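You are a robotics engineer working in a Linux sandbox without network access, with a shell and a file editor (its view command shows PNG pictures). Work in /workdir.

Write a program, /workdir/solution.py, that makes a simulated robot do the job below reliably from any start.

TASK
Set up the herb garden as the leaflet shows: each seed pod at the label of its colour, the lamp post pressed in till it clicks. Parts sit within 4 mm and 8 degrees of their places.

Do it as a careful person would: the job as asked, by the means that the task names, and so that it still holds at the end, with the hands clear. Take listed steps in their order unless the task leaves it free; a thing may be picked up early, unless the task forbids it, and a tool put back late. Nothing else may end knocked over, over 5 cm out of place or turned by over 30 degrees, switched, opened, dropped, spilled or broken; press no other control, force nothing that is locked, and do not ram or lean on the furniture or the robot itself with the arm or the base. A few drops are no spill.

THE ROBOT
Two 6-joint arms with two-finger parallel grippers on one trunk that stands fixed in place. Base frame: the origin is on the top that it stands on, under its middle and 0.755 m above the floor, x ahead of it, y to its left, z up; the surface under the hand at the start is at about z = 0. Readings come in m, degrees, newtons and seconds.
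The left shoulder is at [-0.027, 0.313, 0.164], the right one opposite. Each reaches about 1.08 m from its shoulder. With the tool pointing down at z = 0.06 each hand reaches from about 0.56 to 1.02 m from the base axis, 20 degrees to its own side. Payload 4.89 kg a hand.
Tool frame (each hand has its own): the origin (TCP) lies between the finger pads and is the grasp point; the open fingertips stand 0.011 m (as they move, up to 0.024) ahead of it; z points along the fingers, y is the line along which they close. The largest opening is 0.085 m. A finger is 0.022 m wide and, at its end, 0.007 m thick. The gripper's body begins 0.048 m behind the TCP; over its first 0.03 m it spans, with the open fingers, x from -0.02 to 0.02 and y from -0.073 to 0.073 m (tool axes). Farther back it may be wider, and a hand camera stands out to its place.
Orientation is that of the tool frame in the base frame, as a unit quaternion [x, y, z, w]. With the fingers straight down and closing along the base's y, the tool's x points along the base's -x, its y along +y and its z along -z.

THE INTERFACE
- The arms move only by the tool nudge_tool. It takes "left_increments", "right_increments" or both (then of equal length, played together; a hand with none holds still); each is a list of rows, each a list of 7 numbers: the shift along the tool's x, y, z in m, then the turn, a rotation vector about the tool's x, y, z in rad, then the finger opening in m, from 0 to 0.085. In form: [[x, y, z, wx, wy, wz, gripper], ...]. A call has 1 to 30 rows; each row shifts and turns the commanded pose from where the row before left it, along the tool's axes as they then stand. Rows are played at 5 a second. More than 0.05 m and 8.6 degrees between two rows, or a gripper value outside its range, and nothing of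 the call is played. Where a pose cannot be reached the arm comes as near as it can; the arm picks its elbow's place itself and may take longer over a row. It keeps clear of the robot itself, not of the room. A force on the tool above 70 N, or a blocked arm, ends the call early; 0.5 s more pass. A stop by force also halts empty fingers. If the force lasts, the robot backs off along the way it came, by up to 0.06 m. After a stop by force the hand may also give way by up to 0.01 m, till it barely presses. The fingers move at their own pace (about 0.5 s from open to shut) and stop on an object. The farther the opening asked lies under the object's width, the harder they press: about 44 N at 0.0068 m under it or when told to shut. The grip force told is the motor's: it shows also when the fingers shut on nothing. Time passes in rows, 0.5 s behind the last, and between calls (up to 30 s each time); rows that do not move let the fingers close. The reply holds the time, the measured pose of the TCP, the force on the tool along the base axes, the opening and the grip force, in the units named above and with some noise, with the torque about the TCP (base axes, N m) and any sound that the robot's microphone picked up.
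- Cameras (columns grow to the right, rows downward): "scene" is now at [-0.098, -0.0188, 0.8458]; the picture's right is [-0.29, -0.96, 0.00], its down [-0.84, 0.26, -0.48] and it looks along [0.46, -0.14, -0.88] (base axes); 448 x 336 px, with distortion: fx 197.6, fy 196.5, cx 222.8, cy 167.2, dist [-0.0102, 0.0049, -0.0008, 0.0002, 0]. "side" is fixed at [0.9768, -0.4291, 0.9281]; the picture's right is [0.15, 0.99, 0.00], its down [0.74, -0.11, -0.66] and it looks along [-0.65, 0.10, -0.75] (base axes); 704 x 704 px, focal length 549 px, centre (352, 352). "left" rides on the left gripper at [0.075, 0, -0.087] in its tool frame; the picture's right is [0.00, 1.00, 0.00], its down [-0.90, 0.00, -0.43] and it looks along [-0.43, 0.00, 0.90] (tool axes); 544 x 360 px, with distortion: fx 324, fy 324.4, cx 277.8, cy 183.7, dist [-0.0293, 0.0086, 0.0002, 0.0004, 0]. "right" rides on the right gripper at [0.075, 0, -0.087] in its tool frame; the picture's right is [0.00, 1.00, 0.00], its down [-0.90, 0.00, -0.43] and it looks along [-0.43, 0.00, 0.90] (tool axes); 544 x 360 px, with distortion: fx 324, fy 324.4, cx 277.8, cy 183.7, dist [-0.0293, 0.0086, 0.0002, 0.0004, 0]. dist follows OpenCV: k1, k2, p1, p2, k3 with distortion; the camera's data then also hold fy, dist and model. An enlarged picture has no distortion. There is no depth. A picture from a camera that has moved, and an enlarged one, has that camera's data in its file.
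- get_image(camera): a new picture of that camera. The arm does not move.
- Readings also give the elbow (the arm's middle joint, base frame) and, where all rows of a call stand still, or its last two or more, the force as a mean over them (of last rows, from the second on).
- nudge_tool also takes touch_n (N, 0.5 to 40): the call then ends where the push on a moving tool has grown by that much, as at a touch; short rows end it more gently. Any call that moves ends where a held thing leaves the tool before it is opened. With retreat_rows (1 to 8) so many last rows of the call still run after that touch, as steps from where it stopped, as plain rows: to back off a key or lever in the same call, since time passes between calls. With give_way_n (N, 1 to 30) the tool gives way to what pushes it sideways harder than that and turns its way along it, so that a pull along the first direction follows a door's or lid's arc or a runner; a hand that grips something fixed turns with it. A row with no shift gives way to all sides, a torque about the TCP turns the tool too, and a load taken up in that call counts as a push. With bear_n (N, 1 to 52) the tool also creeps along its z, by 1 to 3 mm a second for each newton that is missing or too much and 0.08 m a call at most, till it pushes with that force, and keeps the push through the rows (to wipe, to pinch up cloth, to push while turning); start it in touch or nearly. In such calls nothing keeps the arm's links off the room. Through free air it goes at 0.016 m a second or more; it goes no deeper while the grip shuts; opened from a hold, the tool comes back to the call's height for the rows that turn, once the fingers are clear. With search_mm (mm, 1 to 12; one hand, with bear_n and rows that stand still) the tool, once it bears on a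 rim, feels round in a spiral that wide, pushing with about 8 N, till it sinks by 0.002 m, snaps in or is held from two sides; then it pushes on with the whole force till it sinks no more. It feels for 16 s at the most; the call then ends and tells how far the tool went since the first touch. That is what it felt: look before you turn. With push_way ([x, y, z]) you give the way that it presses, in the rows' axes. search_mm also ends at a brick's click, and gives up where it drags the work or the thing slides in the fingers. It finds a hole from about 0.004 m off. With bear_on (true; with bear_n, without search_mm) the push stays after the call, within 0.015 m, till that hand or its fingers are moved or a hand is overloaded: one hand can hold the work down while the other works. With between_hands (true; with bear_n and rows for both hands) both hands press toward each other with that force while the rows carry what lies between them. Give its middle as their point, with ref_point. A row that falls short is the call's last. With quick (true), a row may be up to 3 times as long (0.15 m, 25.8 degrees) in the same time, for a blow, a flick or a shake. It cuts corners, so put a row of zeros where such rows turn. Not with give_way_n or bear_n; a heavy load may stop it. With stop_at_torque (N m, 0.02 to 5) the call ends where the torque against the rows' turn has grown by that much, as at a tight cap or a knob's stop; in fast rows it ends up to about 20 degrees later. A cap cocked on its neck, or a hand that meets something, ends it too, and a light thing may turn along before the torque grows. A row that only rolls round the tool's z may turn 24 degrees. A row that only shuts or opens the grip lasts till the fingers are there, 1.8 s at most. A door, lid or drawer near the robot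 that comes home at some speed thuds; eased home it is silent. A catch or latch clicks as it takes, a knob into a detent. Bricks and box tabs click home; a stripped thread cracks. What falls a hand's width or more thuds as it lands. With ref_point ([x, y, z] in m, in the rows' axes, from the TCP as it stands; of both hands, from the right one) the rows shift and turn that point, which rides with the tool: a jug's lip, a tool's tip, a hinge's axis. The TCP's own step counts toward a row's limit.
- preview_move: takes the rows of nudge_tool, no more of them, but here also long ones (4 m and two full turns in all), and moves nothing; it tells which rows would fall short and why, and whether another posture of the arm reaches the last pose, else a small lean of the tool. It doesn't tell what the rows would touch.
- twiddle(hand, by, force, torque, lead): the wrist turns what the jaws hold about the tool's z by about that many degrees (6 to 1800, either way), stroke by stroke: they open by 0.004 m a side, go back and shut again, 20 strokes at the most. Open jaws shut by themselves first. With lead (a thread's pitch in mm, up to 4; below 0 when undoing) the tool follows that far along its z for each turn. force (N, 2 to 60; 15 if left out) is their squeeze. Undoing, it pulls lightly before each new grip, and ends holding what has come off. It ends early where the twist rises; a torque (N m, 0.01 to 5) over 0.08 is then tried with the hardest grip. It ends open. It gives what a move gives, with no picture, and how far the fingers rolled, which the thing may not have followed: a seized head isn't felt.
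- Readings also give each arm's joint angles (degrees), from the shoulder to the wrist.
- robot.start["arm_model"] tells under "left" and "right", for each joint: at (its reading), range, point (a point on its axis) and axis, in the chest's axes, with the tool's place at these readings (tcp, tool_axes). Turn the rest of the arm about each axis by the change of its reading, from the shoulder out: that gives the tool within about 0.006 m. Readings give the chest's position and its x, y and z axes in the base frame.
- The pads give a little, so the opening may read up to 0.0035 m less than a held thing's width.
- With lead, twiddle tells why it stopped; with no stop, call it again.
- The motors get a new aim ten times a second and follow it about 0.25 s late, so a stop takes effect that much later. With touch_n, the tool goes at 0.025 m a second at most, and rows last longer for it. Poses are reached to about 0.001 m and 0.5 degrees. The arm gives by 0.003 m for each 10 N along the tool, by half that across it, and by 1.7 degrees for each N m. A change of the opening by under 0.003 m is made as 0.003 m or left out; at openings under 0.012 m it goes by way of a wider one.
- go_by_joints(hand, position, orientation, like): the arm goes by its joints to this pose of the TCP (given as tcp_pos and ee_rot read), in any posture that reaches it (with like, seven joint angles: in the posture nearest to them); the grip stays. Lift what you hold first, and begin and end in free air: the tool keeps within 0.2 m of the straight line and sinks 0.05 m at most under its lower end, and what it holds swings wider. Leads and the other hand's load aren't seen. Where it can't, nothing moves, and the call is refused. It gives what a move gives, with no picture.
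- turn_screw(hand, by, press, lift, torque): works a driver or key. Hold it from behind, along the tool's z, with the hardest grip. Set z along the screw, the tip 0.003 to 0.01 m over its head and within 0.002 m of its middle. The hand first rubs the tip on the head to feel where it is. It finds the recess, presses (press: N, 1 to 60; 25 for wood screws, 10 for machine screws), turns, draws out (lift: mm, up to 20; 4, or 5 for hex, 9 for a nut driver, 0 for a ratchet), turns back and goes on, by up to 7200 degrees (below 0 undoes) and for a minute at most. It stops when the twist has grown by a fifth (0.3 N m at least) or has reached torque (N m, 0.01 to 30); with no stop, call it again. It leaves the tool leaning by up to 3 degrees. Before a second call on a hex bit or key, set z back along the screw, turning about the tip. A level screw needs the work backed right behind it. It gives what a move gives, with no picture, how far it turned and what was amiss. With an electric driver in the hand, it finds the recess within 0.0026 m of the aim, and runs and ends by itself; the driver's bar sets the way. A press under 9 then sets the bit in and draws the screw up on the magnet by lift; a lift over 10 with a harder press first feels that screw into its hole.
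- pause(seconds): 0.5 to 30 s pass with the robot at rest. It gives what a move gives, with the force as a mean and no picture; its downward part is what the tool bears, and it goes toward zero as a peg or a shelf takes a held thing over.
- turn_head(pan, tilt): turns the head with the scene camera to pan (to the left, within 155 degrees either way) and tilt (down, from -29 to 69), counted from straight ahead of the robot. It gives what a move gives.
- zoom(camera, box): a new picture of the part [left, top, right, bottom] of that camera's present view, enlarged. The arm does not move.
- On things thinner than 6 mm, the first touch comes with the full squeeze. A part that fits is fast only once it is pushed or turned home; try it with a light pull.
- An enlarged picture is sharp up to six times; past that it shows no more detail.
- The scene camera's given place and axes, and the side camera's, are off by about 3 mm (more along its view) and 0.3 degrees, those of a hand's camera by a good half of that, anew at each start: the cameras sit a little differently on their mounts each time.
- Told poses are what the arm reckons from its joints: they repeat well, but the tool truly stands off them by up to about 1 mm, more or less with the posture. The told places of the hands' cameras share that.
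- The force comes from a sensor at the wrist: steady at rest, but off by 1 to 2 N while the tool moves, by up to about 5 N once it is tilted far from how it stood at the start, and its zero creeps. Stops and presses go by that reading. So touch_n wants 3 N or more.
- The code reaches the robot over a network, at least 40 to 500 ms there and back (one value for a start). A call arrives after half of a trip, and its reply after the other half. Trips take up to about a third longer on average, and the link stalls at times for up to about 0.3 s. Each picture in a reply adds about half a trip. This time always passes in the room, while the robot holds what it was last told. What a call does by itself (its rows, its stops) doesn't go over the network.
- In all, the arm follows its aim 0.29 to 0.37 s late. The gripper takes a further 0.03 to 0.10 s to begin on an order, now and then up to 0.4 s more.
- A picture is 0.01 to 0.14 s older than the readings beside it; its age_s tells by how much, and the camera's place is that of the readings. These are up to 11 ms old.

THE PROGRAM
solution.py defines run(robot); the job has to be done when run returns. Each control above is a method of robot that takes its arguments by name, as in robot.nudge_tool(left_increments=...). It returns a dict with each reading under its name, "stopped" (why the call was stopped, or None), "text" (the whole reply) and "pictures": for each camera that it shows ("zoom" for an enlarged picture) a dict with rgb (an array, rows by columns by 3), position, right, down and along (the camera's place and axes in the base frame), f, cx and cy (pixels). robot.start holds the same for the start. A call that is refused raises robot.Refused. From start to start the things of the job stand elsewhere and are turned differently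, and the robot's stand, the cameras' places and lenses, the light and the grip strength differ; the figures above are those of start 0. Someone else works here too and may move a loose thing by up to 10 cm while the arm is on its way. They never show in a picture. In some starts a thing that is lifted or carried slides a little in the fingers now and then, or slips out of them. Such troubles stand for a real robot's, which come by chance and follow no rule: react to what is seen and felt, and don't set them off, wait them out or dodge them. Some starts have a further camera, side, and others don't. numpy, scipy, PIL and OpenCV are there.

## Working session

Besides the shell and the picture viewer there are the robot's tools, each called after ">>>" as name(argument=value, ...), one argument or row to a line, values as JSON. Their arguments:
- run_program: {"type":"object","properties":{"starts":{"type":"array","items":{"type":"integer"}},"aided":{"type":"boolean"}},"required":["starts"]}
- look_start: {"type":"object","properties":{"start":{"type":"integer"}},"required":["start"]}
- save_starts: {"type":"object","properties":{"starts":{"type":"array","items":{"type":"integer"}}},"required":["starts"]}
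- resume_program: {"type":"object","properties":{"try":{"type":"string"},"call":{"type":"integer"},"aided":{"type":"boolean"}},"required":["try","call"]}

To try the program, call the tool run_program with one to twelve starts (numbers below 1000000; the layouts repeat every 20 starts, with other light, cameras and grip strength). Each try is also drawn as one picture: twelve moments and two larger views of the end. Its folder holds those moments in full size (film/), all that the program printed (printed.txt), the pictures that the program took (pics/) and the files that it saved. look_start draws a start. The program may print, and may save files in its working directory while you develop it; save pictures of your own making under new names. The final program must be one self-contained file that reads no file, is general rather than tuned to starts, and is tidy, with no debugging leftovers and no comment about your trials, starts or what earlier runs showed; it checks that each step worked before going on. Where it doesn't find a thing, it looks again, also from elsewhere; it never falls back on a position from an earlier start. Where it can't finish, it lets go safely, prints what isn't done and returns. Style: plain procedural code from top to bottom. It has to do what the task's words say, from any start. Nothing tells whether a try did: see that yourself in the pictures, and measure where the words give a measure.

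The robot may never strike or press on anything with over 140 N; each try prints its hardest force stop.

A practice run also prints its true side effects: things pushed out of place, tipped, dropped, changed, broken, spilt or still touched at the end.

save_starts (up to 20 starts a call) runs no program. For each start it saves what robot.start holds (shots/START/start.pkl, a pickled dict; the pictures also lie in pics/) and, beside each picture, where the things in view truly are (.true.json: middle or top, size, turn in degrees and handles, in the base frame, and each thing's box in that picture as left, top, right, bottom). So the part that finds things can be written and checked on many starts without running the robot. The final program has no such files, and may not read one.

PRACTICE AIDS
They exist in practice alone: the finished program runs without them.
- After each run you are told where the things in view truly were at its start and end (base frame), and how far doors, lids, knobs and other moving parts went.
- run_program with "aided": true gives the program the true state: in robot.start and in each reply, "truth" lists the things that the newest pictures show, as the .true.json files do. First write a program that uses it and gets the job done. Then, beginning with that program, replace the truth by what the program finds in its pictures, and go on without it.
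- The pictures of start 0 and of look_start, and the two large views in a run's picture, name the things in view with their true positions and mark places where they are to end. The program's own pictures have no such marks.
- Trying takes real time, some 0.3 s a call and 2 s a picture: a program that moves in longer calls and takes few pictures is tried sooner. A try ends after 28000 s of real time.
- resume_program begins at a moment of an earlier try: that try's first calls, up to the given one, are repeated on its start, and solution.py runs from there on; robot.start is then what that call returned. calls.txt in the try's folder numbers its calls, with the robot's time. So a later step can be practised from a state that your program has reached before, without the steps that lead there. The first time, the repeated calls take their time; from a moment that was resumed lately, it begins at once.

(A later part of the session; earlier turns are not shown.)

```bash
cd /workdir; sed -n 1,300p src/d_work.py
```

```text
# ---------------------------------------------------------------- taking and carrying a part

def hold_at(point, deep, width, play, squeeze, yaws=range(0, 360, 15)):
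    """A way to hold a part: where, how far the fingertips reach down past that, the width there, the open fingers'
    play to each side, how far under the width they shut, and the turns of the hand."""
    return dict(point=point, deep=deep, width=width, play=play, squeeze=squeeze, yaws=yaws)


HOLDS = {
    "circulator": [hold_at((0, 0, 33), 4.2, 10.2, 6, 11), hold_at((0, 0, 16), 9, 29.5, 6, 8, (0, 180)),
                   hold_at((0, 0, 16), 9, 39.5, 6, 8, (90, 270))],
    "deck": [hold_at((0, -46, 19), 7, 18, 7, 18, (0, 180))],
    "gauge": [hold_at((0, 0, 56), 17, 18.8, 7, 8)],
    "basket": [hold_at((0, 0, 35.5), 13.5, 42.8, 4.5, 5.5)],
    "pod": [hold_at((0, 0, 45), 13, 24.9, 6, 5.5)],
    "dome": [hold_at((0, 0, 13), 10, 42.2, 4, 5.5)],
    "post": [hold_at((0, 0, 160), 15, 12, 9, 12, (0, 180)), hold_at((0, 0, 160), 15, 16, 9, 12, (90, 270))],
    "lamp": [hold_at((0, -6, 22), 16, 22.7, 7, 22, (90, 270))],
}
# Up to this height a part ends sunk in what it goes into, so that the fingertips cannot follow it there.
SUNK = {"gauge": 50, "basket": 34, "pod": 43}


def open_width(grip):
    return grip["width"] + 2 * grip["play"]


@functools.lru_cache
def hand_points(opening):
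    """Points on the fingers, the gripper's body and the camera, in the tool frame."""
    body = [(-20, 20, -70, 70, -78, -48), (-38, 38, -45, 45, -150, -78), (45, 105, -30, 30, -120, -70)]
    return np.vstack([box_edges(*b, 4) for b in finger_boxes(opening)] + [box_edges(*b, 10) for b in body])[:, :3]


@functools.lru_cache
def grips_on(kind):
    """All grips on a part, with the hand's pose in the part's frame, in families that differ in the hand's turn only."""
    families = []
    for (rank, hold), lean in itertools.product(enumerate(HOLDS[kind]), range(-170, 181, 10)):
        sin, cos = abs(np.sin(np.radians(lean))), abs(np.cos(np.radians(lean)))
        full = max(0, hold["deep"] - 11 * sin) / max(cos, 0.4) if abs(lean) < 80 else 7
        for depth in [full] + [depth for depth in (7, 4.5, 2, 0) if depth < full - 1]:
            family = [dict(hold, kind=kind, yaw=yaw, depth=depth, shallow=depth < full, makeshift=False,
                           cost=2 * rank + 0.4 * (hold["deep"] - full) + full - depth,
                           hand=tool(hold["point"], yaw, lean) @ pose((0, 0, depth - fingertip(hold["width"]))))
                      for yaw in hold["yaws"]]
            points = hand_points(open_width(hold))
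            families.append([grip for grip in family
                             if clearance(carried(grip["hand"], points), SHAPES[kind]["solids"]) > 0.5])
    return families


def pinches(part):
    """Makeshift grips from above on a small part, across whatever it offers, each in a family of its own."""
    kind, families = part["kind"], []
    for yaw, lean in itertools.product(range(0, 360, 15), (0, 15, -15, 30, -30)):
        at = inverse(part["frame"]) @ tool(middle_of(kind, part["frame"]), yaw, lean)
        x, y, _ = carried(inverse(at), bulk(kind)).T
        low, high = y[abs(x) < 13].min(), y[abs(x) < 13].max()
        hold = hold_at(carried(at, (0, (low + high) / 2, 0)), 6, round(high - low), 4, 4)
        at = at @ pose((0, (low + high) / 2, 6 - fingertip(hold["width"])))
        families.append([dict(hold, kind=kind, yaw=0, depth=6, shallow=False, makeshift=True, cost=(high - low) / 10, hand=at)])
    return families


def short_of_seat(grip, held):
    """How high over its seat a part is when the fingertips are just clear of what it goes into."""
    tips = carried(inverse(held), [(x, 0, fingertip(grip["width"])) for x in (-11, 11)])
    return max(0, SUNK.get(grip["kind"], -99) + 1.5 - tips[:, 2].min())


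def backdrop(x):
    """How high the leaflet, which leans behind the farthest parts, may stand at this distance."""
    return np.minimum(2 * (x - state["far"] - 35), 270)


def room_for(hand, frame, grip, solids, floor):
    """How near the open hand and the wrist come to the things about them, up to 8 mm."""
    local = hand_points(open_width(grip))
    points, joints = carried(frame, local), wrist_joints(hand, frame)
    if ((points[:, 2] < np.maximum(floor + 1.5, backdrop(points[:, 0]))).any()
            or (joints[:, 2] < WRIST_RADIUS + np.maximum(45, backdrop(joints[:, 0] + 40))).any()):
        return -1
    near = solids[gaps(frame[None, :3, 3], solids)[0] < 170]
    return min(clearance(points[local[:, 2] < fingertip(grip["width"]) - 2], near),
               clearance(joints, solids) - WRIST_RADIUS, 8)


def cells(points):
    return tuple(np.clip(points[:, :2] / 5 + 250, 0, 499).astype(int).T)


def skyline(hand, part):
    """A map of how high things stand, for carrying the part. A part that is unaccounted for may stand anywhere."""
    ground = max([40 if hand == "left" else 20]
                 + [TRAY + SHAPES[kind]["height"] for kind in KINDS[hand] if unaccounted(hand, kind) > 0])
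    heights = np.tile(np.maximum(ground, backdrop(5 * (np.arange(500.0) - 250)))[:, None], 500)
    for other in bystanders(hand, part):
        points = body_of(other)
        np.maximum.at(heights, cells(points), points[:, 2])
    return cv2.dilate(heights, cv2.getStructuringElement(cv2.MORPH_ELLIPSE, (7, 7)))


def way_above(hand, heights, load, stops):
    """The poses of a way through the stops that rises just enough to keep the load and the wrist over the heights."""
    legs = [between(hand, first, last, 8, 2)[0][:-1] for first, last in zip(stops, stops[1:])]
    path, needs = [*itertools.chain(*legs), stops[-1]], []
    underside = np.vstack([ring(0.7 * WRIST_RADIUS, -0.7 * WRIST_RADIUS, 20)[:, :3], (0, 0, -WRIST_RADIUS)])
    for frame in path:
        points = np.vstack([carried(frame, load), *(joint + underside for joint in wrist_joints(hand, frame))])
        needs.append(frame[2, 3] + 8 + (heights[cells(points)] - points[:, 2]).max())
    needs[0], needs[-1] = max(needs[0], stops[0][2, 3]), max(needs[-1], stops[-1][2, 3])
    levels = np.maximum.accumulate(needs)[1:]
    levels = levels.max() - (levels.max() - levels) // 25 * 25
    way, leg_of = [], np.repeat(range(len(legs)), [len(leg) for leg in legs])
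    for (level, _), span in itertools.groupby(range(len(levels)), key=lambda at: (levels[at], leg_of[at])):
        span = list(span)
        way += [raised(frame, level - frame[2, 3]) for frame in (path[span[0]], path[span[-1] + 1])]
    return way


def low_way(hand, part, grip, held, start, end):
    """The lowest way to carry the part, straight or round the near side. It ends at or above the end."""
    heights = skyline(hand, part)
    load = np.vstack([carried(held, bulk(part["kind"])), hand_points(grip["width"])])
    path = between(hand, start, end, 20, 5)[0]
    ways = [way_above(hand, heights, load, [start, end])]
    for back, turning in itertools.product((50, 85, 115), (True, False)):
        vias = [shifted(path[int(share * len(path))], (-back, 0, 0)) for share in (0.25, 0.8)]
        vias = [via if turning else shifted(start, (via - start)[:3, 3]) for via in vias]
        if apart(start, end) > 150 and all(in_reach(hand, via) and carried(via, load)[:, 0].min() > 90 for via in vias):
            ways.append(way_above(hand, heights, load, [start, *vias, end]))
    return min(ways, key=lambda way: max(frame[2, 3] for frame in way) + 30 * (way is not ways[0]))


def openings(hand, family, frame, sunk, solids, limit):
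    """The grips of a family that the hand can take on a part at this pose, tilted no more than the limit:
    each with the hand's pose, its room and what that pose costs."""
    found = []
    for grip in family:
        at = raised(frame, sunk and short_of_seat(grip, inverse(grip["hand"]))) @ grip["hand"]
        tilt = 180 - tilt_of(at)
        if tilt < limit and (limit > 45 or not grip["shallow"]) and in_reach(hand, at):
            room = room_for(hand, at, grip, solids, lowest(grip["kind"], frame))
            cost = tilt / 16 + (tilt / 45) ** 2 + 1.5 * (at[2, 0] < -0.1) - 0.3 * room
            cost += 8 * sum(abs(at - other)[:3].max() < 12 and abs(at - other)[:3, :3].max() < 0.3 for other in state["misses"])
            found += [(grip, at, room, cost)] * bool(room > 0.5)
    return found


def plan(hand, part, families, ends, sunk, limit):
    """Choose a grip on the part and one of the ends for it: in reach, with room, and with little tilting and turning.
    Returns the grip and the part's pose at that end, or None."""
    period, solids, options = SHAPES[part["kind"]]["period"], solids_of(bystanders(hand, part)), []
    for family in families:
        picks = openings(hand, family, part["frame"], False, solids, limit)
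        for end in ends if picks else []:
            puts = openings(hand, family, end, sunk, solids, limit)
            for (grip, pick, room, cost), (other, put, other_room, other_cost) in itertools.product(picks, puts):
                if period == 0 or (grip["yaw"] - other["yaw"]) % period == 0:
                    turning = turn_between(hand, state["aim"][hand], pick) + turn_between(hand, pick, put)
                    total = grip["cost"] + cost + other_cost + turning / 120 - min(room, other_room)
                    total += 6 * (part["kind"] == "lamp" and grip["yaw"] == 90)
                    options.append((total, grip, pick, put, end @ pose(yaw=other["yaw"] - grip["yaw"])))
    refused = collections.Counter()
    for total, grip, pick, put, end in sorted(options, key=lambda option: option[0]):
        keys = [tuple(np.round(frame[:3, :3] / 0.2).ravel()) + (frame is pick,) for frame in (pick, put)]
        if refused.total() < 80 and max(refused[key] for key in keys) < 3:
            way = low_way(hand, part, grip, inverse(grip["hand"]), pick, put)
            if reachable(hand, way_over(state["aim"][hand], pick) + way + [put]):
                dbg('plan', part['kind'], 'at', part['frame'][:3, 3], 'cost', total, 'depth', grip['depth'], 'tilts', 180 - tilt_of(pick), 180 - tilt_of(put), 'turns', wrist_turn(hand, pick), wrist_turn(hand, put), 'refused', refused.total() // 2)  # dbg
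                return grip, end
            refused.update(keys)
    dbg('no plan', len(options), limit, refused.total() // 2)  # dbg
    return None


def holding(hand, grip):
    return state["reading"][hand + "_grip_force"] > 4 and abs(width_of(hand) - grip["width"] + 1) < 3


def hover_height(part, grip):
    """How far over its grip the hand is well clear of the part."""
    return body_of(part)[:, 2].max() - carried(part["frame"] @ grip["hand"], (0, 0, fingertip(grip["width"])))[2] + 25


def confirm(hand, part, grip):
    """Look at the part from just above its grip, and note how it lies. Returns whether it is there."""
    kind, others = part["kind"], solids_of(bystanders(hand, part))
    if not travel(hand, raised(part["frame"] @ grip["hand"], hover_height(part, grip)), min(WIDE, open_width(grip) + 20)):
        return False
    view = look(hand, corners(kind, part["frame"], 8))
    frame, quality = spot(view, kind, part["frame"], 8, others, 3, 0.2)
    dbg('hover', kind, frame[:3, 3], 'moved', untwist(inverse(part['frame']) @ frame), quality)  # dbg
    if part["views"]:
        part["frame"] = fit([*part["views"], view], kind, frame, FREE, 1.5, others)[0]
        return quality > 0.4
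    frame[2, 3] = TRAY * (frame[2, 3] > 3.5)
    part["frame"] = fit([view], kind, frame, (5, 5, 0.1, 0.1, 0.1, 3), 2, others)[0]
    return quality > (0.6 if kind == "dome" else 0.45) and looks_like(view, kind, part["frame"])


def let_go(hand, part, grip):
    set_fingers(hand, open_width(grip))
    move(hand, raised(state["aim"][hand], hover_height(part, grip)), stride=15)


def grasp(hand, part, grip):
    """Come down on the part and shut the fingers. Returns its pose in the hand, or None."""
    pick = part["frame"] @ grip["hand"]
    move(hand, raised(pick, hover_height(part, grip) - 15), opening=open_width(grip))
    if move(hand, pick, stride=5, touch_n=5) or measured(hand)[2, 3] < pick[2, 3] + np.clip(grip["depth"], 2.5, 7):
        set_fingers(hand, max(0, grip["width"] - grip["squeeze"]))
        if grip["makeshift"]:
            while state["reading"][hand + "_grip_force"] < 12 and state["opening"][hand] > 14:
                set_fingers(hand, state["opening"][hand] - 3.5)
            grip["width"] = width_of(hand) + 1
        dbg('grip', width_of(hand), state['reading'][hand + '_grip_force'], untwist(inverse(pick) @ measured(hand)), state['reading'][hand + '_wrist_force'])  # dbg
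        if holding(hand, grip):
            held = inverse(measured(hand)) @ part["frame"]
            held[1, 3] -= carried(held, grip["point"])[1]
            return held
    let_go(hand, part, grip)
    return None


def carry(hand, part, grip, held, frame):
    """Carry the held part to this pose, or as low over it as is safe. Returns whether it got there."""
    way = low_way(hand, part, grip, held, state["aim"][hand], frame @ inverse(held))
    dbg('way', np.round(np.array([w[2, 3] for w in way[::2]]) - way[0][2, 3] + (way[0] @ held)[2, 3]))  # dbg
    if sabotage(hand, part, grip, way): return False  # dbg
    return move(hand, *way, stride=22) and holding(hand, grip)


def held_pose(hand, view, kind, held, slide=18):
    """Where the part sits in the hand, as the picture shows it: it may have turned between the pads,
    or slid down by so many mm."""
    at = measured(hand)
    pads, guess = at @ pose((0, 0, fingertip(width_of(hand)) - 10)), at @ held
    spin = 3 if kind == "circulator" else 0.4
    frame, kept = fit([view], kind, guess, (0.7, 0.4, 0.25, 0.2, 0.3, spin), 1.5, pivot=pads, least=2)
    step = np.degrees(1.3 / max(SHAPES[kind]["size"], SHAPES[kind]["height"]))
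    starts = [pads @ twist((0, 0, 0, 0, swing, turn)) @ inverse(pads) @ guess
              for swing in np.arange(-(14 // step), 14 // step + 1) * step
              for turn in (np.arange(-15, 16, 2.5) if kind == "circulator" else [0])]
    aside = np.cross(at[:3, 1], (0, 0, 1))
    shifts = np.array([side * aside - (0, 0, down) for side in range(-2, 3) for down in range(-2, slide + 1)])
    best, rating = frame, 1.15 * kept
    for start in [guess] + leading(4, sweep([view], kind, starts, shifts, 1, view["fingers"])):
        slid, quality = fit([view], kind, start, (1, 0.4, 1, 0.5, 2, spin), 1.5, pivot=pads, least=2)
        change = untwist(inverse(pads) @ slid @ inverse(guess) @ pads)
        quality /= 1 + 0.015 * np.linalg.norm(change) + 0.25 * (np.linalg.norm(change[:3]) > 1.5)
        if quality > rating:
            best, rating = slid, quality
    dbg('in hand', untwist(inverse(pads) @ frame @ inverse(guess) @ pads), 2 * kept, *(['SLID', untwist(inverse(pads) @ best @ inverse(guess) @ pads), 2 * rating] if best is not frame else []))  # dbg
    return inverse(at) @ best


def set_down(hand, part, grip, held, end):
    """Set the held part down at this pose and let go. Returns whether it was held till then."""
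    if not carry(hand, part, grip, held, raised(end, 10)) and not holding(hand, grip):
        return False
    held = held_pose(hand, look(hand), part["kind"], held)
    move(hand, raised(end, 10) @ inverse(held), stride=5, touch_n=5)
    move(hand, raised(end, -4) @ inverse(held), stride=1.5, touch_n=3)
    kept = holding(hand, grip)
    let_go(hand, dict(part, frame=end), grip)
    return kept


# ---------------------------------------------------------------- putting a part in its place

def step_of(name, kind, on, point, entry, slack, hole=None):
    """A step: its part ends at the point in the frame of what it goes on, having gone in by entry.
    It may be let go so many mm (slack) before that."""
    return dict(name=name, kind=kind, on=on, offset=pose(point), entry=entry, slack=slack, hole=hole,
                hand="left" if kind in KINDS["left"] else "right")


STEPS = [step_of("circulator", "circulator", "pen", (0, 0, 8), 7.8, 3), step_of("deck", "deck", "tank", (0, 0, 70), 6, 1.6),
         step_of("gauge", "gauge", "deck", (*GAUGE_HOLE, -39), 50, 15),
         *(step_of(f"basket {n + 1}", "basket", "deck", (*HOLES[n], -23), 34, 8) for n in range(5)),
         *(step_of(f"pod {n + 1}", "pod", "deck", (*HOLES[n], -19), 43, 10, n) for n in range(5)),
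         *(step_of(f"dome {n + 1}", "dome", f"basket {n + 1}", (0, 0, 37), 23, 4) for n in range(5)),
         step_of("post", "post", "socket", (0, 0, 20), 40, 20), step_of("lamp", "lamp", "post", (0, 0, 168), 22, 6)]
# The parts that fit so closely that the hand may have to feel for their places.
CLOSE_FITS = ("circulator", "gauge", "post", "lamp")


def goal_of(step):
    return frame_of(step["on"]) @ step["offset"]


def height_over(hand, held, goal):
    return (inverse(goal) @ measured(hand) @ held)[2, 3]


def sink_to(hand, held, goal, height, stride, touch):
```

```bash
cd /workdir; sed -n 300,540p src/d_work.py; cat dev/debug.py; cat dev/sab.py; cat build.sh resume.sh
```

```text
def sink_to(hand, held, goal, height, stride, touch):
    """Lower the held part straight to that height over its goal. Returns whether it touched nothing."""
    drop = goal[:3, 2] * (height - height_over(hand, held, goal))
    clear = move(hand, shifted(state["aim"][hand], drop), stride=stride, touch_n=touch)
    dbg('  at', height, untwist(inverse(goal) @ measured(hand) @ held), state['reading'][hand + '_wrist_force'])  # dbg
    return clear


def bear(hand, force, rows, **options):
    """Push straight down with this force."""
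    way = (measured(hand)[:3, :3].T @ (0, 0, -1)).tolist()
    play(hand, [[0.0] * 6 + [state["opening"][hand] / 1000]] * rows, bear_n=force, push_way=way, **options)


def in_view(hand, kind, held, points=None, slide=18):
    """A view from a hand that holds a part: the picture, the part's pose in the hand, and what it hides."""
    view = look(hand, points)
    held = held_pose(hand, view, kind, held, slide)
    return view, held, solids_of([dict(kind=kind, frame=measured(hand) @ held)] * (kind != "dome"))


def line_up(hand, step, part, grip, held, turn):
    """Bring the held part just over its place, correcting by sight. Returns its pose in the hand, or None."""
    kind, on = step["kind"], step["on"]
    over = step["entry"] + (36 if kind == "lamp" else 8)
    # A part that would hide its place from the camera stops beside it first.
    aside = 50 if kind == "deck" else -170 if (kind, grip["yaw"]) == ("lamp", 90) else 0
    if not carry(hand, part, grip, held, goal_of(step) @ turn @ pose((0, aside, over))):
        return None
    view, held, load = in_view(hand, kind, held)
    # The shiny post is easily mistaken, so it is only sought close to where the deck shows it to be.
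    if not any(sight(view, mark, 8, load) for mark in dict.fromkeys((on, landmark())) if mark != "post"):
        return None
    if on == "post" and not aside:
        sight(view, on, 2.5, load)
    if not move(hand, raised(goal_of(step) @ turn, over) @ inverse(held), stride=5, touch_n=8) or not holding(hand, grip):
        return None
    if kind not in ("deck", "basket", "pod"):
        points = np.vstack([carried(goal_of(step), grid(30, 30) + (0, 0, z)) for z in (step["entry"] - 10, over + 35)])
        view, held, load = in_view(hand, kind, held, points, 2)
        sight(view, on, 0, load)
    return held


def insert(hand, step, grip, held, goal):
    """Lower the lined-up part into its place, till it rests or the fingertips can go no farther.
    Returns whether it is in."""
    entry, short, close = step["entry"], short_of_seat(grip, held), step["kind"] in CLOSE_FITS
    if all(move(hand, goal @ pose((0, 0, entry + gap)) @ inverse(held), stride=2.5, touch_n=4) for gap in (5, 2)[not close:]):
        sink_to(hand, held, goal, entry - 4, 1.5, 5)
    for feel in (close, False):
        if holding(hand, grip) and height_over(hand, held, goal) < entry - 2.5:
            if short > 0:
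                sink_to(hand, held, goal, short, 5, 6)
            elif height_over(hand, held, goal) < 8 or sink_to(hand, held, goal, 4, 5, 7):
                sink_to(hand, held, goal, -3, 1.3, 4)
            if height_over(hand, held, goal) < short + step["slack"]:
                return height_over(hand, held, goal) > -2.5
        if feel and holding(hand, grip):
            bear(hand, 9, 8, search_mm=3)
            dbg('  felt', untwist(inverse(goal) @ measured(hand) @ held), state['reading'][hand + '_wrist_force'])  # dbg
    return False


def put(hand, step, part, grip, held, turn):
    """Put the held part in its place and let go, or else put it back. Returns whether it went in."""
    for _ in range(5):
        lined_up = line_up(hand, step, part, grip, held, turn)
        if lined_up is None:
            break
        held, goal = lined_up, goal_of(step) @ turn
        if step["kind"] in ("post", "lamp"): checkpoint('over' + step['kind'], held=held, goal=goal)  # dbg
        if insert(hand, step, grip, held, goal):
            let_go(hand, dict(part, frame=goal), grip)
            return True
        if not holding(hand, grip):
            break
    if holding(hand, grip) and set_down(hand, part, grip, held, part["frame"]):
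        doubt(part, part["frame"])
    else:
        note_fall(hand)
    return False


def note_fall(hand):
    print("  it slipped out")
    state["falls"].append(measured(hand)[:2, 3])


def seated(hand, step, turn, from_here):
    """Check by sight, from more sides if need be, that the part sits in its place, and note it there."""
    kind, name = step["kind"], step["name"]
    goal = goal_of(step) @ turn
    top = carried(goal, (0, 0, SHAPES[kind]["height"]))
    for lean in [None] * from_here + [15, 5]:
        if lean is None or stand_over(hand, top, 300, [yaw + 120 * (lean == 5) for yaw in near_turns(hand)], lean):
            view = look(hand, corners(kind, goal, 20))
            frame, quality = spot(view, kind, goal, 5, solids_of(assembly(without=(name, "dome"))), 0.3, 0.2)
            miss = untwist(inverse(goal) @ frame)
            dbg('check', miss, quality)  # dbg
            if quality > 0.55 and np.linalg.norm(miss[:3]) < 4:
                frame[2, 3] = goal[2, 3]
                state["placed"][name] = dict(kind=kind, offset=inverse(state["tank"]) @ frame @ inverse(turn))
                return True
    state["placed"].pop(name, None)
    return False


def stand_up(hand, part):
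    """A grip and a pose at which to set down a part that cannot go to its place as it lies, or None:
    upright where another was taken from, or else lying another way, or else just where there is more room."""
    kind, solids = part["kind"], solids_of(bystanders(hand, part))
    places = [(*place, 0) for place in state["spots"][hand][-3:]] + [(*middle_of(kind, part["frame"])[:2], 0)]
    choices = [(pose(), grips_on(kind))] * (kind not in ("gauge", "post"))
    choices += [(pose((0, 0, 0), 0, *RESTS[kind][0]), grips_on(kind))]
    choices += [(part["frame"], pinches(part))] if is_small(kind) else []
    for rest, families in choices:
        yaws = [0] if tilt_of(rest) < 1 and SHAPES[kind]["period"] == 0 else range(0, 360, 45)
        ends = [pose(place, yaw) @ resting(kind, rest, TRAY) for place in places for yaw in yaws]
        ends = [end for end in ends if clearance(carried(end, bulk(kind)), solids) > 8
                and abs(end[:3, 2] - part["frame"][:3, 2]).max() + apart(end, part["frame"]) / 50 > 0.8]
        choice = plan(hand, part, families, ends, False, 92)
        if choice:
            return choice
    return None


def attempt(step):
    """Find the step's part, take it and put it in its place. One that lies awkwardly is only set down anew."""
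    hand = step["hand"]
    part = survey(hand, step)
    if part is None:
        raise Unfinished(f"the {step['name']} was not found")
    goal, seen_at = goal_of(step), part["frame"]
    families = grips_on(step["kind"])
    direct = plan(hand, part, families, [goal], True, 31) or plan(hand, part, families, [goal], True, 92)
    if not direct and step["kind"] == "post" and tilt_of(seen_at) > 30:
        # Either end of a fallen post may be its top.
        part["frame"] = seen_at @ pose((0, 0, SHAPES["post"]["height"]), 0, 180)
        direct = plan(hand, part, families, [goal], True, 92)
    grip, end = direct or stand_up(hand, part) or (None, None)
    if grip is None or not confirm(hand, part, grip):
        doubt(part, seen_at)
        return
    held = grasp(hand, part, grip)
    if held is None:
        state["misses"].append(part["frame"] @ grip["hand"])
        return
    if not part["views"] and not state["falls"] and step["kind"] not in ("gauge", "post", "lamp"):
        state["spots"][hand].append(part["frame"][:2, 3])
    if not direct:
        set_down(hand, part, grip, held, end)
        state["falls"].append(measured(hand)[:2, 3])
    elif put(hand, step, part, grip, held, inverse(goal) @ end):
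        move(hand, raised(state["aim"][hand], 40), opening=WIDE)
        if not seated(hand, step, inverse(goal) @ end, True):
            state["falls"].append(measured(hand)[:2, 3])


def press_post(hand):
    """Press on the post's top with the shut fingertips, harder and harder till it clicks."""
    top = carried(frame_of("post"), (0, 0, SHAPES["post"]["height"] + fingertip(0)))
    for yaw in near_turns(hand)[:3]:
        target = tool(top, yaw)
        if not state["clicked"] and in_reach(hand, target) and travel(hand, raised(target, 12), 0, top[2] + 30):
            move(hand, raised(target, -4), stride=2, touch_n=4)
            for force in range(8, 53, 4):
                if not state["clicked"]:
                    bear(hand, force, 4, bear_on=True)
                    dbg('  press', force, measured(hand)[:3, 3] - top, state['reading'][hand + '_wrist_force'])  # dbg
            move(hand, raised(target, 50), stride=15)
    if not state["clicked"]:
        raise Unfinished("the post did not click")


def domes_in_place(hand):
    """Look at the domes again; any that has come off is to be put on anew."""
    domes = [step for step in STEPS if step["kind"] == "dome"]
    seen = stand_over(hand, carried(frame_of("deck"), (0, 18, 40)), 380, near_turns(hand, yaw_of(state["tank"]) + 90))
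    if not seen or not sight(look(hand), "deck", 8):
        find_garden(hand)
    return all([seated(hand, step, pose(), True) for step in domes])


def change_to(hand):
    """Clear the other arm away. At a hand's first turn, find the garden with its camera and calibrate that."""
    park("left" if hand == "right" else "right")
    state.update({"busy": hand, "in order": None})
    if hand not in state["calibrated"]:
        for again in range(3):
            if again or "tank" not in state:
                find_garden(hand)
            if calibrate(hand):
                state["calibrated"].append(hand)
                return
        raise Unfinished(f"the {hand} camera could not be calibrated")


def steps_left():
    return [step for step in STEPS if step["name"] not in state["placed"]]


def do_step(step):
    hand, kind = step["hand"], step["kind"]
    state.update(doubts=collections.defaultdict(list), misses=[], falls=[], clicked=False)
    if hand != state["busy"]:
        change_to(hand)
    if kind == "pod" and "labels" not in state:
        state["labels"] = read_labels(hand)
    for _ in range(10):
        if kind == "lamp" and not domes_in_place(hand):
            return
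        attempt(step)
        if step["name"] in state["placed"]:
            if kind == "post":
                press_post(hand)
            return
    raise Unfinished(f"the {step['name']} could not be put in")


def run(robot):
    begin(robot)
    restore()  # dbg
    try:
        for _ in range(2 * len(STEPS)):
            if steps_left():
                print(steps_left()[0]["name"])
                name = steps_left()[0]["name"]  # dbg
                do_step(steps_left()[0])
                checkpoint(name)  # dbg
    except Unfinished as reason:
        print(f"Stopped: {reason}.")
    park(state["busy"])
    print("Not done: " + ", ".join(step["name"] for step in steps_left()) if steps_left() else "The herb garden is set up.")


# ---- debug hooks (dev only)
import pickle, time
np.set_printoptions(precision=2, suppress=True, linewidth=200)
LOG = []; VIEWS = []; LINES = []; _print = print
def print(*a): LINES.append(' '.join(map(str, a)))
_make_view, _fit, _play, _run = make_view, fit, play, run
def make_view(shot, mount, fingers):
    v = _make_view(shot, mount, fingers); v['id'] = len(VIEWS)
    VIEWS.append(dict(mount=mount, fingers=fingers, told=v['told'], f=shot['f'], cx=shot['cx'], reading={k: x for k, x in state['reading'].items() if k not in ('pictures', 'text', 'arm_model')}))
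    return v
def fit(view, kind, frame, spread, reach=2.0, others=NOTHING, pivot=None, least=0.35):
    r = _fit(view, kind, frame, spread, reach, others, pivot, least)
    LOG.append(dict(view=view[-1]['id'], views=[v['id'] for v in view], kind=kind, guess=frame, result=r[0], q=r[1], others=others, spread=spread, reach=reach, pivot=pivot))
    return r
def play(hand, rows, **options):
    ok = _play(hand, rows, **options); r = state['reading']
    extra = [l for l in r['text'].split('\n') if not l.startswith(('stops so far', 'left_', 'right_', 'chest', 'head pan', 'time_s', 'left joints', 'right joints', 'truth'))]
    if extra: print('    [%s t=%.0f]' % (hand, r['time_s']), np.array(r[hand + '_tcp_pos']) * 1000, r[hand + '_wrist_force'], ' | '.join(extra).replace("; the commanded pose now lies on the row's line, as far along as the tool got", '').replace('the force on the tool changed by as much as was asked', 'TOUCH')[:330])
    return ok
def dbg(*a): print('  .', *[np.round(x, 2) if isinstance(x, (float, np.ndarray, np.floating)) else x for x in a], '(v%d t%.0f)' % (len(VIEWS) - 1, state['reading']['time_s']))
RESUME = None
def checkpoint(name, **more):
    d = {k: v for k, v in state.items() if k not in ('robot', 'reading')}; d['more'] = more
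    d['lens'] = {h: dict(rgb=np.zeros(state['lens'][h]['rgb'].shape[:2] + (0,)), f=state['lens'][h]['f'], cx=state['lens'][h]['cx'], cy=state['lens'][h]['cy']) for h in SIDES}
    d['loose'] = {h: [dict(p, overview=None, views=[]) for p in state['loose'][h]] for h in SIDES}
    if state['in order']: d['in order'] = [dict(eye=v['eye'], f=v['f'], centre=v['centre'], smooth=cv2.imencode('.jpg', np.uint8(v['smooth']), [cv2.IMWRITE_JPEG_QUALITY, 97])[1]) for v in state['in order']]
    pickle.dump(d, open('cp_%s.pkl' % name.replace(' ', ''), 'wb')); print('  CP', name, 't=%.1f' % state['reading']['time_s'])
def restore():
    if RESUME:
        import base64; state.update({'in order': None}); state.update(pickle.loads(base64.b64decode(RESUME)))
        for v in state['in order'] or []: v['smooth'] = np.float32(cv2.imdecode(v['smooth'], 1))
def run(robot):
    try: _run(robot)
    finally:
        pickle.dump((VIEWS, LOG), open('log.pkl', 'wb'))
        open('log.txt', 'w').write('\n'.join(LINES) + '\n'); _print(LINES[-1][:90], '| cpu', round(time.process_time()), 'views', len(VIEWS))
if 'sabotage' not in globals():
    def sabotage(hand, part, grip, way): return False


# ---- induced drops (dev only)
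import random
DROPPED = set(); DROP = dict(circulator=0, deck=0, gauge=0, basket=0, pod=0, dome=0, post=1, lamp=1)
def sabotage(hand, part, grip, way):
    name = steps_left()[0]["name"]
    if name in DROPPED: return False
    DROPPED.add(name)
    if random.random() > DROP[part["kind"]] or (part["kind"], grip["yaw"]) == ("lamp", 90): return False
    rows = rows_through(hand, way, 22)
    n = random.randint(min(4, len(rows) - 3), min(len(rows) - 3, 28) if random.random() < .5 else len(rows) - 3)
    rows = rows[:n + 2]
    state["opening"][hand] = grip["width"] + 4
    for r in rows[n:]: r[6] = state["opening"][hand] / 1000
    play(hand, rows)
    print('  SABOTAGE', n, measured(hand)[:3, 3])
    return True
#!/bin/bash
# ./build.sh [clean | extra dev file]  ; lines ending in '# dbg' are dropped from the clean build
cd /workdir
if [ "$1" = clean ]; then cat src/[a-z]_*.py | grep -v '# dbg$' > solution.py
else cat src/[a-z]_*.py $1 dev/debug.py > solution.py; fi
python3 -m py_compile solution.py
#!/bin/bash
# ./resume.sh RUNDIR checkpoint [task] : build with embedded state and tell the call number
cd /workdir; ./build.sh $3
echo "RESUME = '$(base64 -w0 runs/$1/cp_$2.pkl)'" >> solution.py
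grep "CP" runs/$1/log.txt | tr -d ' ' | grep "CP$2t"
```

```bash
cd /workdir; ls runs | tail -12; cat dev/seg.sh; for s in 78 70; do echo "=== $s"; awk '/^post/{p=1} /^lamp/{p=0} p' runs/025_start$s/log.txt | cut -c1-210 | head -48; done
```

```text
024_start56
024_start57
025_start60
025_start61
025_start62
025_start63
025_start64
025_start66
025_start70
025_start75
025_start78
025_start79
#!/bin/bash
# seg.sh RUN v0 v1 : compact log between two view numbers
awk -v a=$2 -v b=$3 '{ if (match($0,/\(v[0-9]+ /)) { v=substr($0,RSTART+2,RLENGTH-3)+0 } if (v>=a && v<=b) print }' runs/$1/log.txt | sed 's/  */ /g; s/ t[0-9]*)/)/; s/stopped in row [0-9]* (left hand)://; s/the left tool went since the first touch/went/; s/; the commanded pose is now the measured one//' | cut -c1-${4:-150}
=== 78
post
  . sight deck [ 0.36 -0.31 -0.04  0.01  0.   -0.1 ] 0.93 (v107 t824)
  . seen lam(375,87)1.40 pos(501,67)0.73 (v108 t828)
  . plan post at [500.65  66.78   5.05] cost -12.72 depth 15.0 tilts 0.06 0.0 turns 110.52 136.86 refused 0 (v108 t828)
  . hover post [499.9   67.98   4.18] moved [ 1.14  0.84 -0.87  0.05  0.01  4.73] 0.8 (v109 t837)
  . grip 12.0 32.5 [-0.44 -0.28  0.07  0.1  -0.08 -0.16] [0.4, -1.4, -0.5] (v109 t844)
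  . way [64. 89.] (v109 t844)
  SABOTAGE 15 [ 433.8 -113.5  259. ]
  it slipped out
  . sight deck [-0.28  0.13 -0.04  0.01 -0.01 -0.02] 0.94 (v110 t851)
  . seen lam(375,87)1.41 (v111 t854)
  . fallen (432,-114,98)0/0.67 (412,-121,140)0/0.60 (490,-13,53)96/0.53 (503,-9,11)96/0.51 (474,-17,90)96/0.50 (400,-126,11)90/0.48 (398,-129,9)90/0.46 (384,-137,51)90/0.43 (v111 t854)
  . examine post [ 432.04 -115.17   94.56] tilt 0.31 low -0.48 0.74 True 0.21 round 0.0 0.42 (v113 t896)
  . plan post at [ 431.59 -115.4    -0.44] cost -11.98 depth 15.0 tilts 0.31 0.0 turns -43.67 -43.18 refused 0 (v113 t896)
  . hover post [ 431.32 -118.51   -5.26] moved [-3.07  0.42 -4.84 -0.16  0.01 -3.79] 0.93 (v114 t903)
  . grip 12.0 33.3 [-0.33 -0.2  -0.82 -0.07  0.16 -0.14] [0.1, -0.7, -1.1] (v114 t910)
  . way [89.] (v114 t910)
  . in hand [-0.09 -0.43 -0.    0.19 -0.01 -0.04] 0.17 SLID [-1.43 -1.08 -1.53  0.16  3.84 -0.01] 0.25 (v115 t913)
  . sight socket [-1.22 -0.28  0.    0.   -0.    0.65] 0.9 (v115 t913)
  . in hand [-0.7  -0.1  -0.01  0.04 -0.21 -0.01] 0.26 (v116 t915)
  . sight socket [-0.17  0.26  0.01 -0.   -0.   -0.41] 0.98 (v116 t915)
  CP overpost t=915.2
  .   at 36 [-1.04 -1.13 35.77 -0.13  0.17  0.09] [0.3, -0.2, -2.4] (v116 t921)
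    [left t=922] [ 413.4 -147.   223.7] [0.0, -0.8, -0.9] stopped in row 3 (left hand): TOUCH
  .   at 4 [-0.91 -1.13 35.08 -0.13  0.33  0.09] [0.0, -0.8, -0.9] (v116 t922)
    [left t=939] [ 415.3 -146.6  223.1] [-1.7, -1.0, 4.3] the left tool went since the first touch: [0.002, 0.0003, -0.0005]
  .   felt [ 1.2  -0.95 34.47  0.56 -0.24 -1.23] [-1.7, -1.0, 4.3] (v116 t939)
    [left t=941] [ 415.7 -146.7  223.1] [0.4, -1.7, -0.3] stopped in row 3 (left hand): TOUCH
  .   at 4 [ 0.83 -1.55 34.47  0.51 -0.16 -0.34] [0.4, -1.7, -0.3] (v116 t941)
  . way [89.] (v116 t941)
  . in hand [-0.    0.25 -0.09  0.22 -0.13 -0.02] 0.23 (v117 t942)
  . sight socket [ 0.33 -0.03  0.   -0.    0.    0.  ] 0.96 (v117 t942)
  . in hand [-0.49  0.05 -0.01 -0.11 -0.24  0.02] 0.18 SLID [ 1.33 -0.27  0.22 -0.44 -2.62 -0.02] 0.25 (v118 t945)
  . sight socket [ 0.08  0.34  0.01 -0.   -0.    0.11] 0.97 (v118 t945)
  CP overpost t=945.0
  .   at 36 [-0.87 -0.84 36.18 -0.21  0.15  0.09] [-0.2, -1.2, -0.8] (v118 t950)
    [left t=952] [ 413.2 -149.9  222.9] [0.4, -1.8, -0.3] stopped in row 3 (left hand): TOUCH
  .   at 4 [-0.87 -0.74 34.08 -0.21  0.15  0.  ] [0.4, -1.8, -0.3] (v118 t952)
    [left t=969] [ 415.3 -149.7  222.1] [-2.2, -0.9, 7.1] the left tool went since the first touch: [0.0019, 0.0004, -0.0006]
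  .   felt [ 0.06 -1.18 33.29  0.36 -0.09 -0.57] [-2.2, -0.9, 7.1] (v118 t969)
    [left t=970] [ 415.3 -149.9  222. ] [-0.5, -1.3, -0.8] stopped in row 3 (left hand): TOUCH
  .   at 4 [-0.4  -1.89 33.18  0.12 -0.01 -0.08] [-0.5, -1.3, -0.8] (v118 t970)
  . way [89.] (v118 t970)
  . in hand [ 0.8   0.28  0.03  0.39  0.13 -0.02] 0.24 SLID [ 0.44  0.34 -0.71  0.46  2.42  0.05] 0.29 (v119 t972)
  . sight socket [-0.35 -0.05  0.   -0.   -0.    0.23] 0.95 (v119 t972)
  . in hand [-0.68  0.15 -0.03  0.32 -0.38 -0.03] 0.23 (v120 t975)
  . sight socket [ 0.02 -0.56  0.01 -0.   -0.    0.03] 0.95 (v120 t975)
  CP overpost t=974.9
=== 70
post
  . sight deck [-1.08 -0.76 -0.04  0.01  0.03  0.03] 0.98 (v108 t764)
  . seen lam(374,87)1.36 pos(500,66)0.74 (v109 t768)
  . plan post at [499.51  65.78   5.12] cost -12.27 depth 15.0 tilts 0.06 0.0 turns 110.57 81.75 refused 0 (v109 t768)
  . hover post [499.16  67.34   4.1 ] moved [ 1.52  0.47 -1.02  0.05  0.02  4.29] 0.73 (v110 t775)
  . grip 12.0 34.1 [-0.44  0.13  0.19  0.11  0.12  0.15] [1.2, -0.1, 0.7] (v110 t781)
  . way [ 53. 103. 128.] (v110 t781)
  SABOTAGE 18 [440.4 -66.1 297.1]
  it slipped out
  . sight deck [ 0.46 -0.3  -0.03  0.01  0.03 -0.01] 0.99 (v111 t788)
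  . seen lam(374,87)1.41 (v112 t791)
  . fallen (500,-107,53)93/0.67 (500,-107,53)90/0.64 (522,-135,11)90/0.61 (521,-109,9)85/0.61 (502,-87,51)88/0.54 (521,-114,11)87/0.54 (489,-107,88)89/0.53 (524,-83,9)88/0.53 (v112 t791)
  . examine post [ 523.62 -114.43    5.2 ] tilt 89.87 low -1.59 0.74 True 0.31 round 0.66 0.0 (v114 t828)
  . no plan 0 31 0 (v114 t828)
  . no plan 0 92 0 (v114 t828)
  . no plan 0 92 0 (v114 t828)
  . no plan 0 92 0 (v114 t828)
  . sight deck [-0.07  0.29 -0.04  0.01  0.03  0.04] 0.98 (v115 t839)
  . seen lam(374,88)1.38 (v116 t842)
  . fallen (482,-101,90)86/0.78 (522,-115,9)88/0.77 (501,-108,51)91/0.67 (524,-90,9)90/0.63 (520,-112,9)88/0.59 (520,-140,9)90/0.59 (501,-107,53)91/0.59 (527,-74,11)91/0.57 (v116 t842)
  . examine post [504.67 -87.39  74.5 ] tilt 105.98 low 39.08 0.35 False -0.01 round 0.0 0.03 (v118 t879)
  . examine post [ 523.04 -114.43    5.35] tilt 90.66 low -1.75 0.91 True 0.5 round 0.72 0.61 (v120 t888)
  . no plan 0 31 0 (v120 t888)
  . no plan 0 92 0 (v120 t888)
  . no plan 0 92 0 (v120 t888)
  . no plan 0 92 0 (v120 t888)
  . sight deck [-0.34  0.11 -0.04  0.01  0.03 -0.02] 0.97 (v121 t896)
  . seen lam(374,87)1.41 (v122 t899)
  . fallen (482,-102,88)90/0.71 (482,-102,88)91/0.70 (520,-111,9)87/0.69 (501,-107,53)91/0.64 (523,-104,9)89/0.63 (501,-108,53)85/0.62 (526,-89,11)89/0.62 (527,-79,11)91/0.61 (v122 t899)
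  . examine post [ 505.35 -127.54   47.51] tilt 110.0 low 7.08 0.27 False -0.02 round 0.0 0.0 (v124 t933)
  . examine post [ 507.59 -106.56   11.83] tilt 91.42 low 2.84 0.36 False 0.05 round 0.0 0.0 (v126 t941)
  . examine post [ 523.19 -114.63    4.61] tilt 89.7 low -1.89 0.84 True 0.37 round 0.79 0.48 (v128 t950)
  . no plan 0 31 0 (v128 t950)
  . no plan 0 92 0 (v128 t950)
  . no plan 0 92 0 (v128 t950)
  . no plan 0 92 0 (v128 t950)
  . sight deck [ 0.28 -0.31 -0.05  0.01  0.02 -0.  ] 0.98 (v129 t957)
  . seen lam(374,88)1.41 (v130 t960)
  . fallen (501,-108,51)92/0.68 (500,-107,53)91/0.64 (520,-108,9)84/0.61 (527,-74,11)92/0.59 (524,-89,9)91/0.58 (519,-140,9)90/0.56 (502,-88,51)88/0.53 (504,-73,51)92/0.51 (v130 t960)
  . examine post [ 523.78 -114.53    5.58] tilt 90.17 low -1.35 0.7 True 0.28 round 0.36 0.0 (v132 t994)
  . no plan 0 31 0 (v132 t994)
  . no plan 0 92 0 (v132 t994)
  . plan post at [ 516.01 -209.21    5.3 ] cost 15.42 depth 0 tilts 20.39 70.0 turns 111.89 -13.19 refused 0 (v132 t994)
  . hover post [ 515.48 -209.99    5.39] moved [ 0.45  0.13 -0.82 -0.01  0.06 -0.01] 0.95 (v133 t1006)
    [left t=1009] [527.  -41.2  35.1] [1.8, 0.1, -0.1] stopped in row 5 (left hand): TOUCH
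  . sight deck [ 0.17 -0.05 -0.04  0.01  0.02  0.01] 0.98 (v134 t1016)
  . seen lam(374,88)1.41 (v135 t1019)
  . fallen (520,-112,9)88/0.64 (525,-89,11)89/0.60 (500,-107,53)87/0.60 (521,-141,11)91/0.57 (502,-84,51)91/0.56 (505,-102,51)93/0.54 (480,-119,90)91/0.54 (502,-89,51)89/0.54 (v135 t1019)
```

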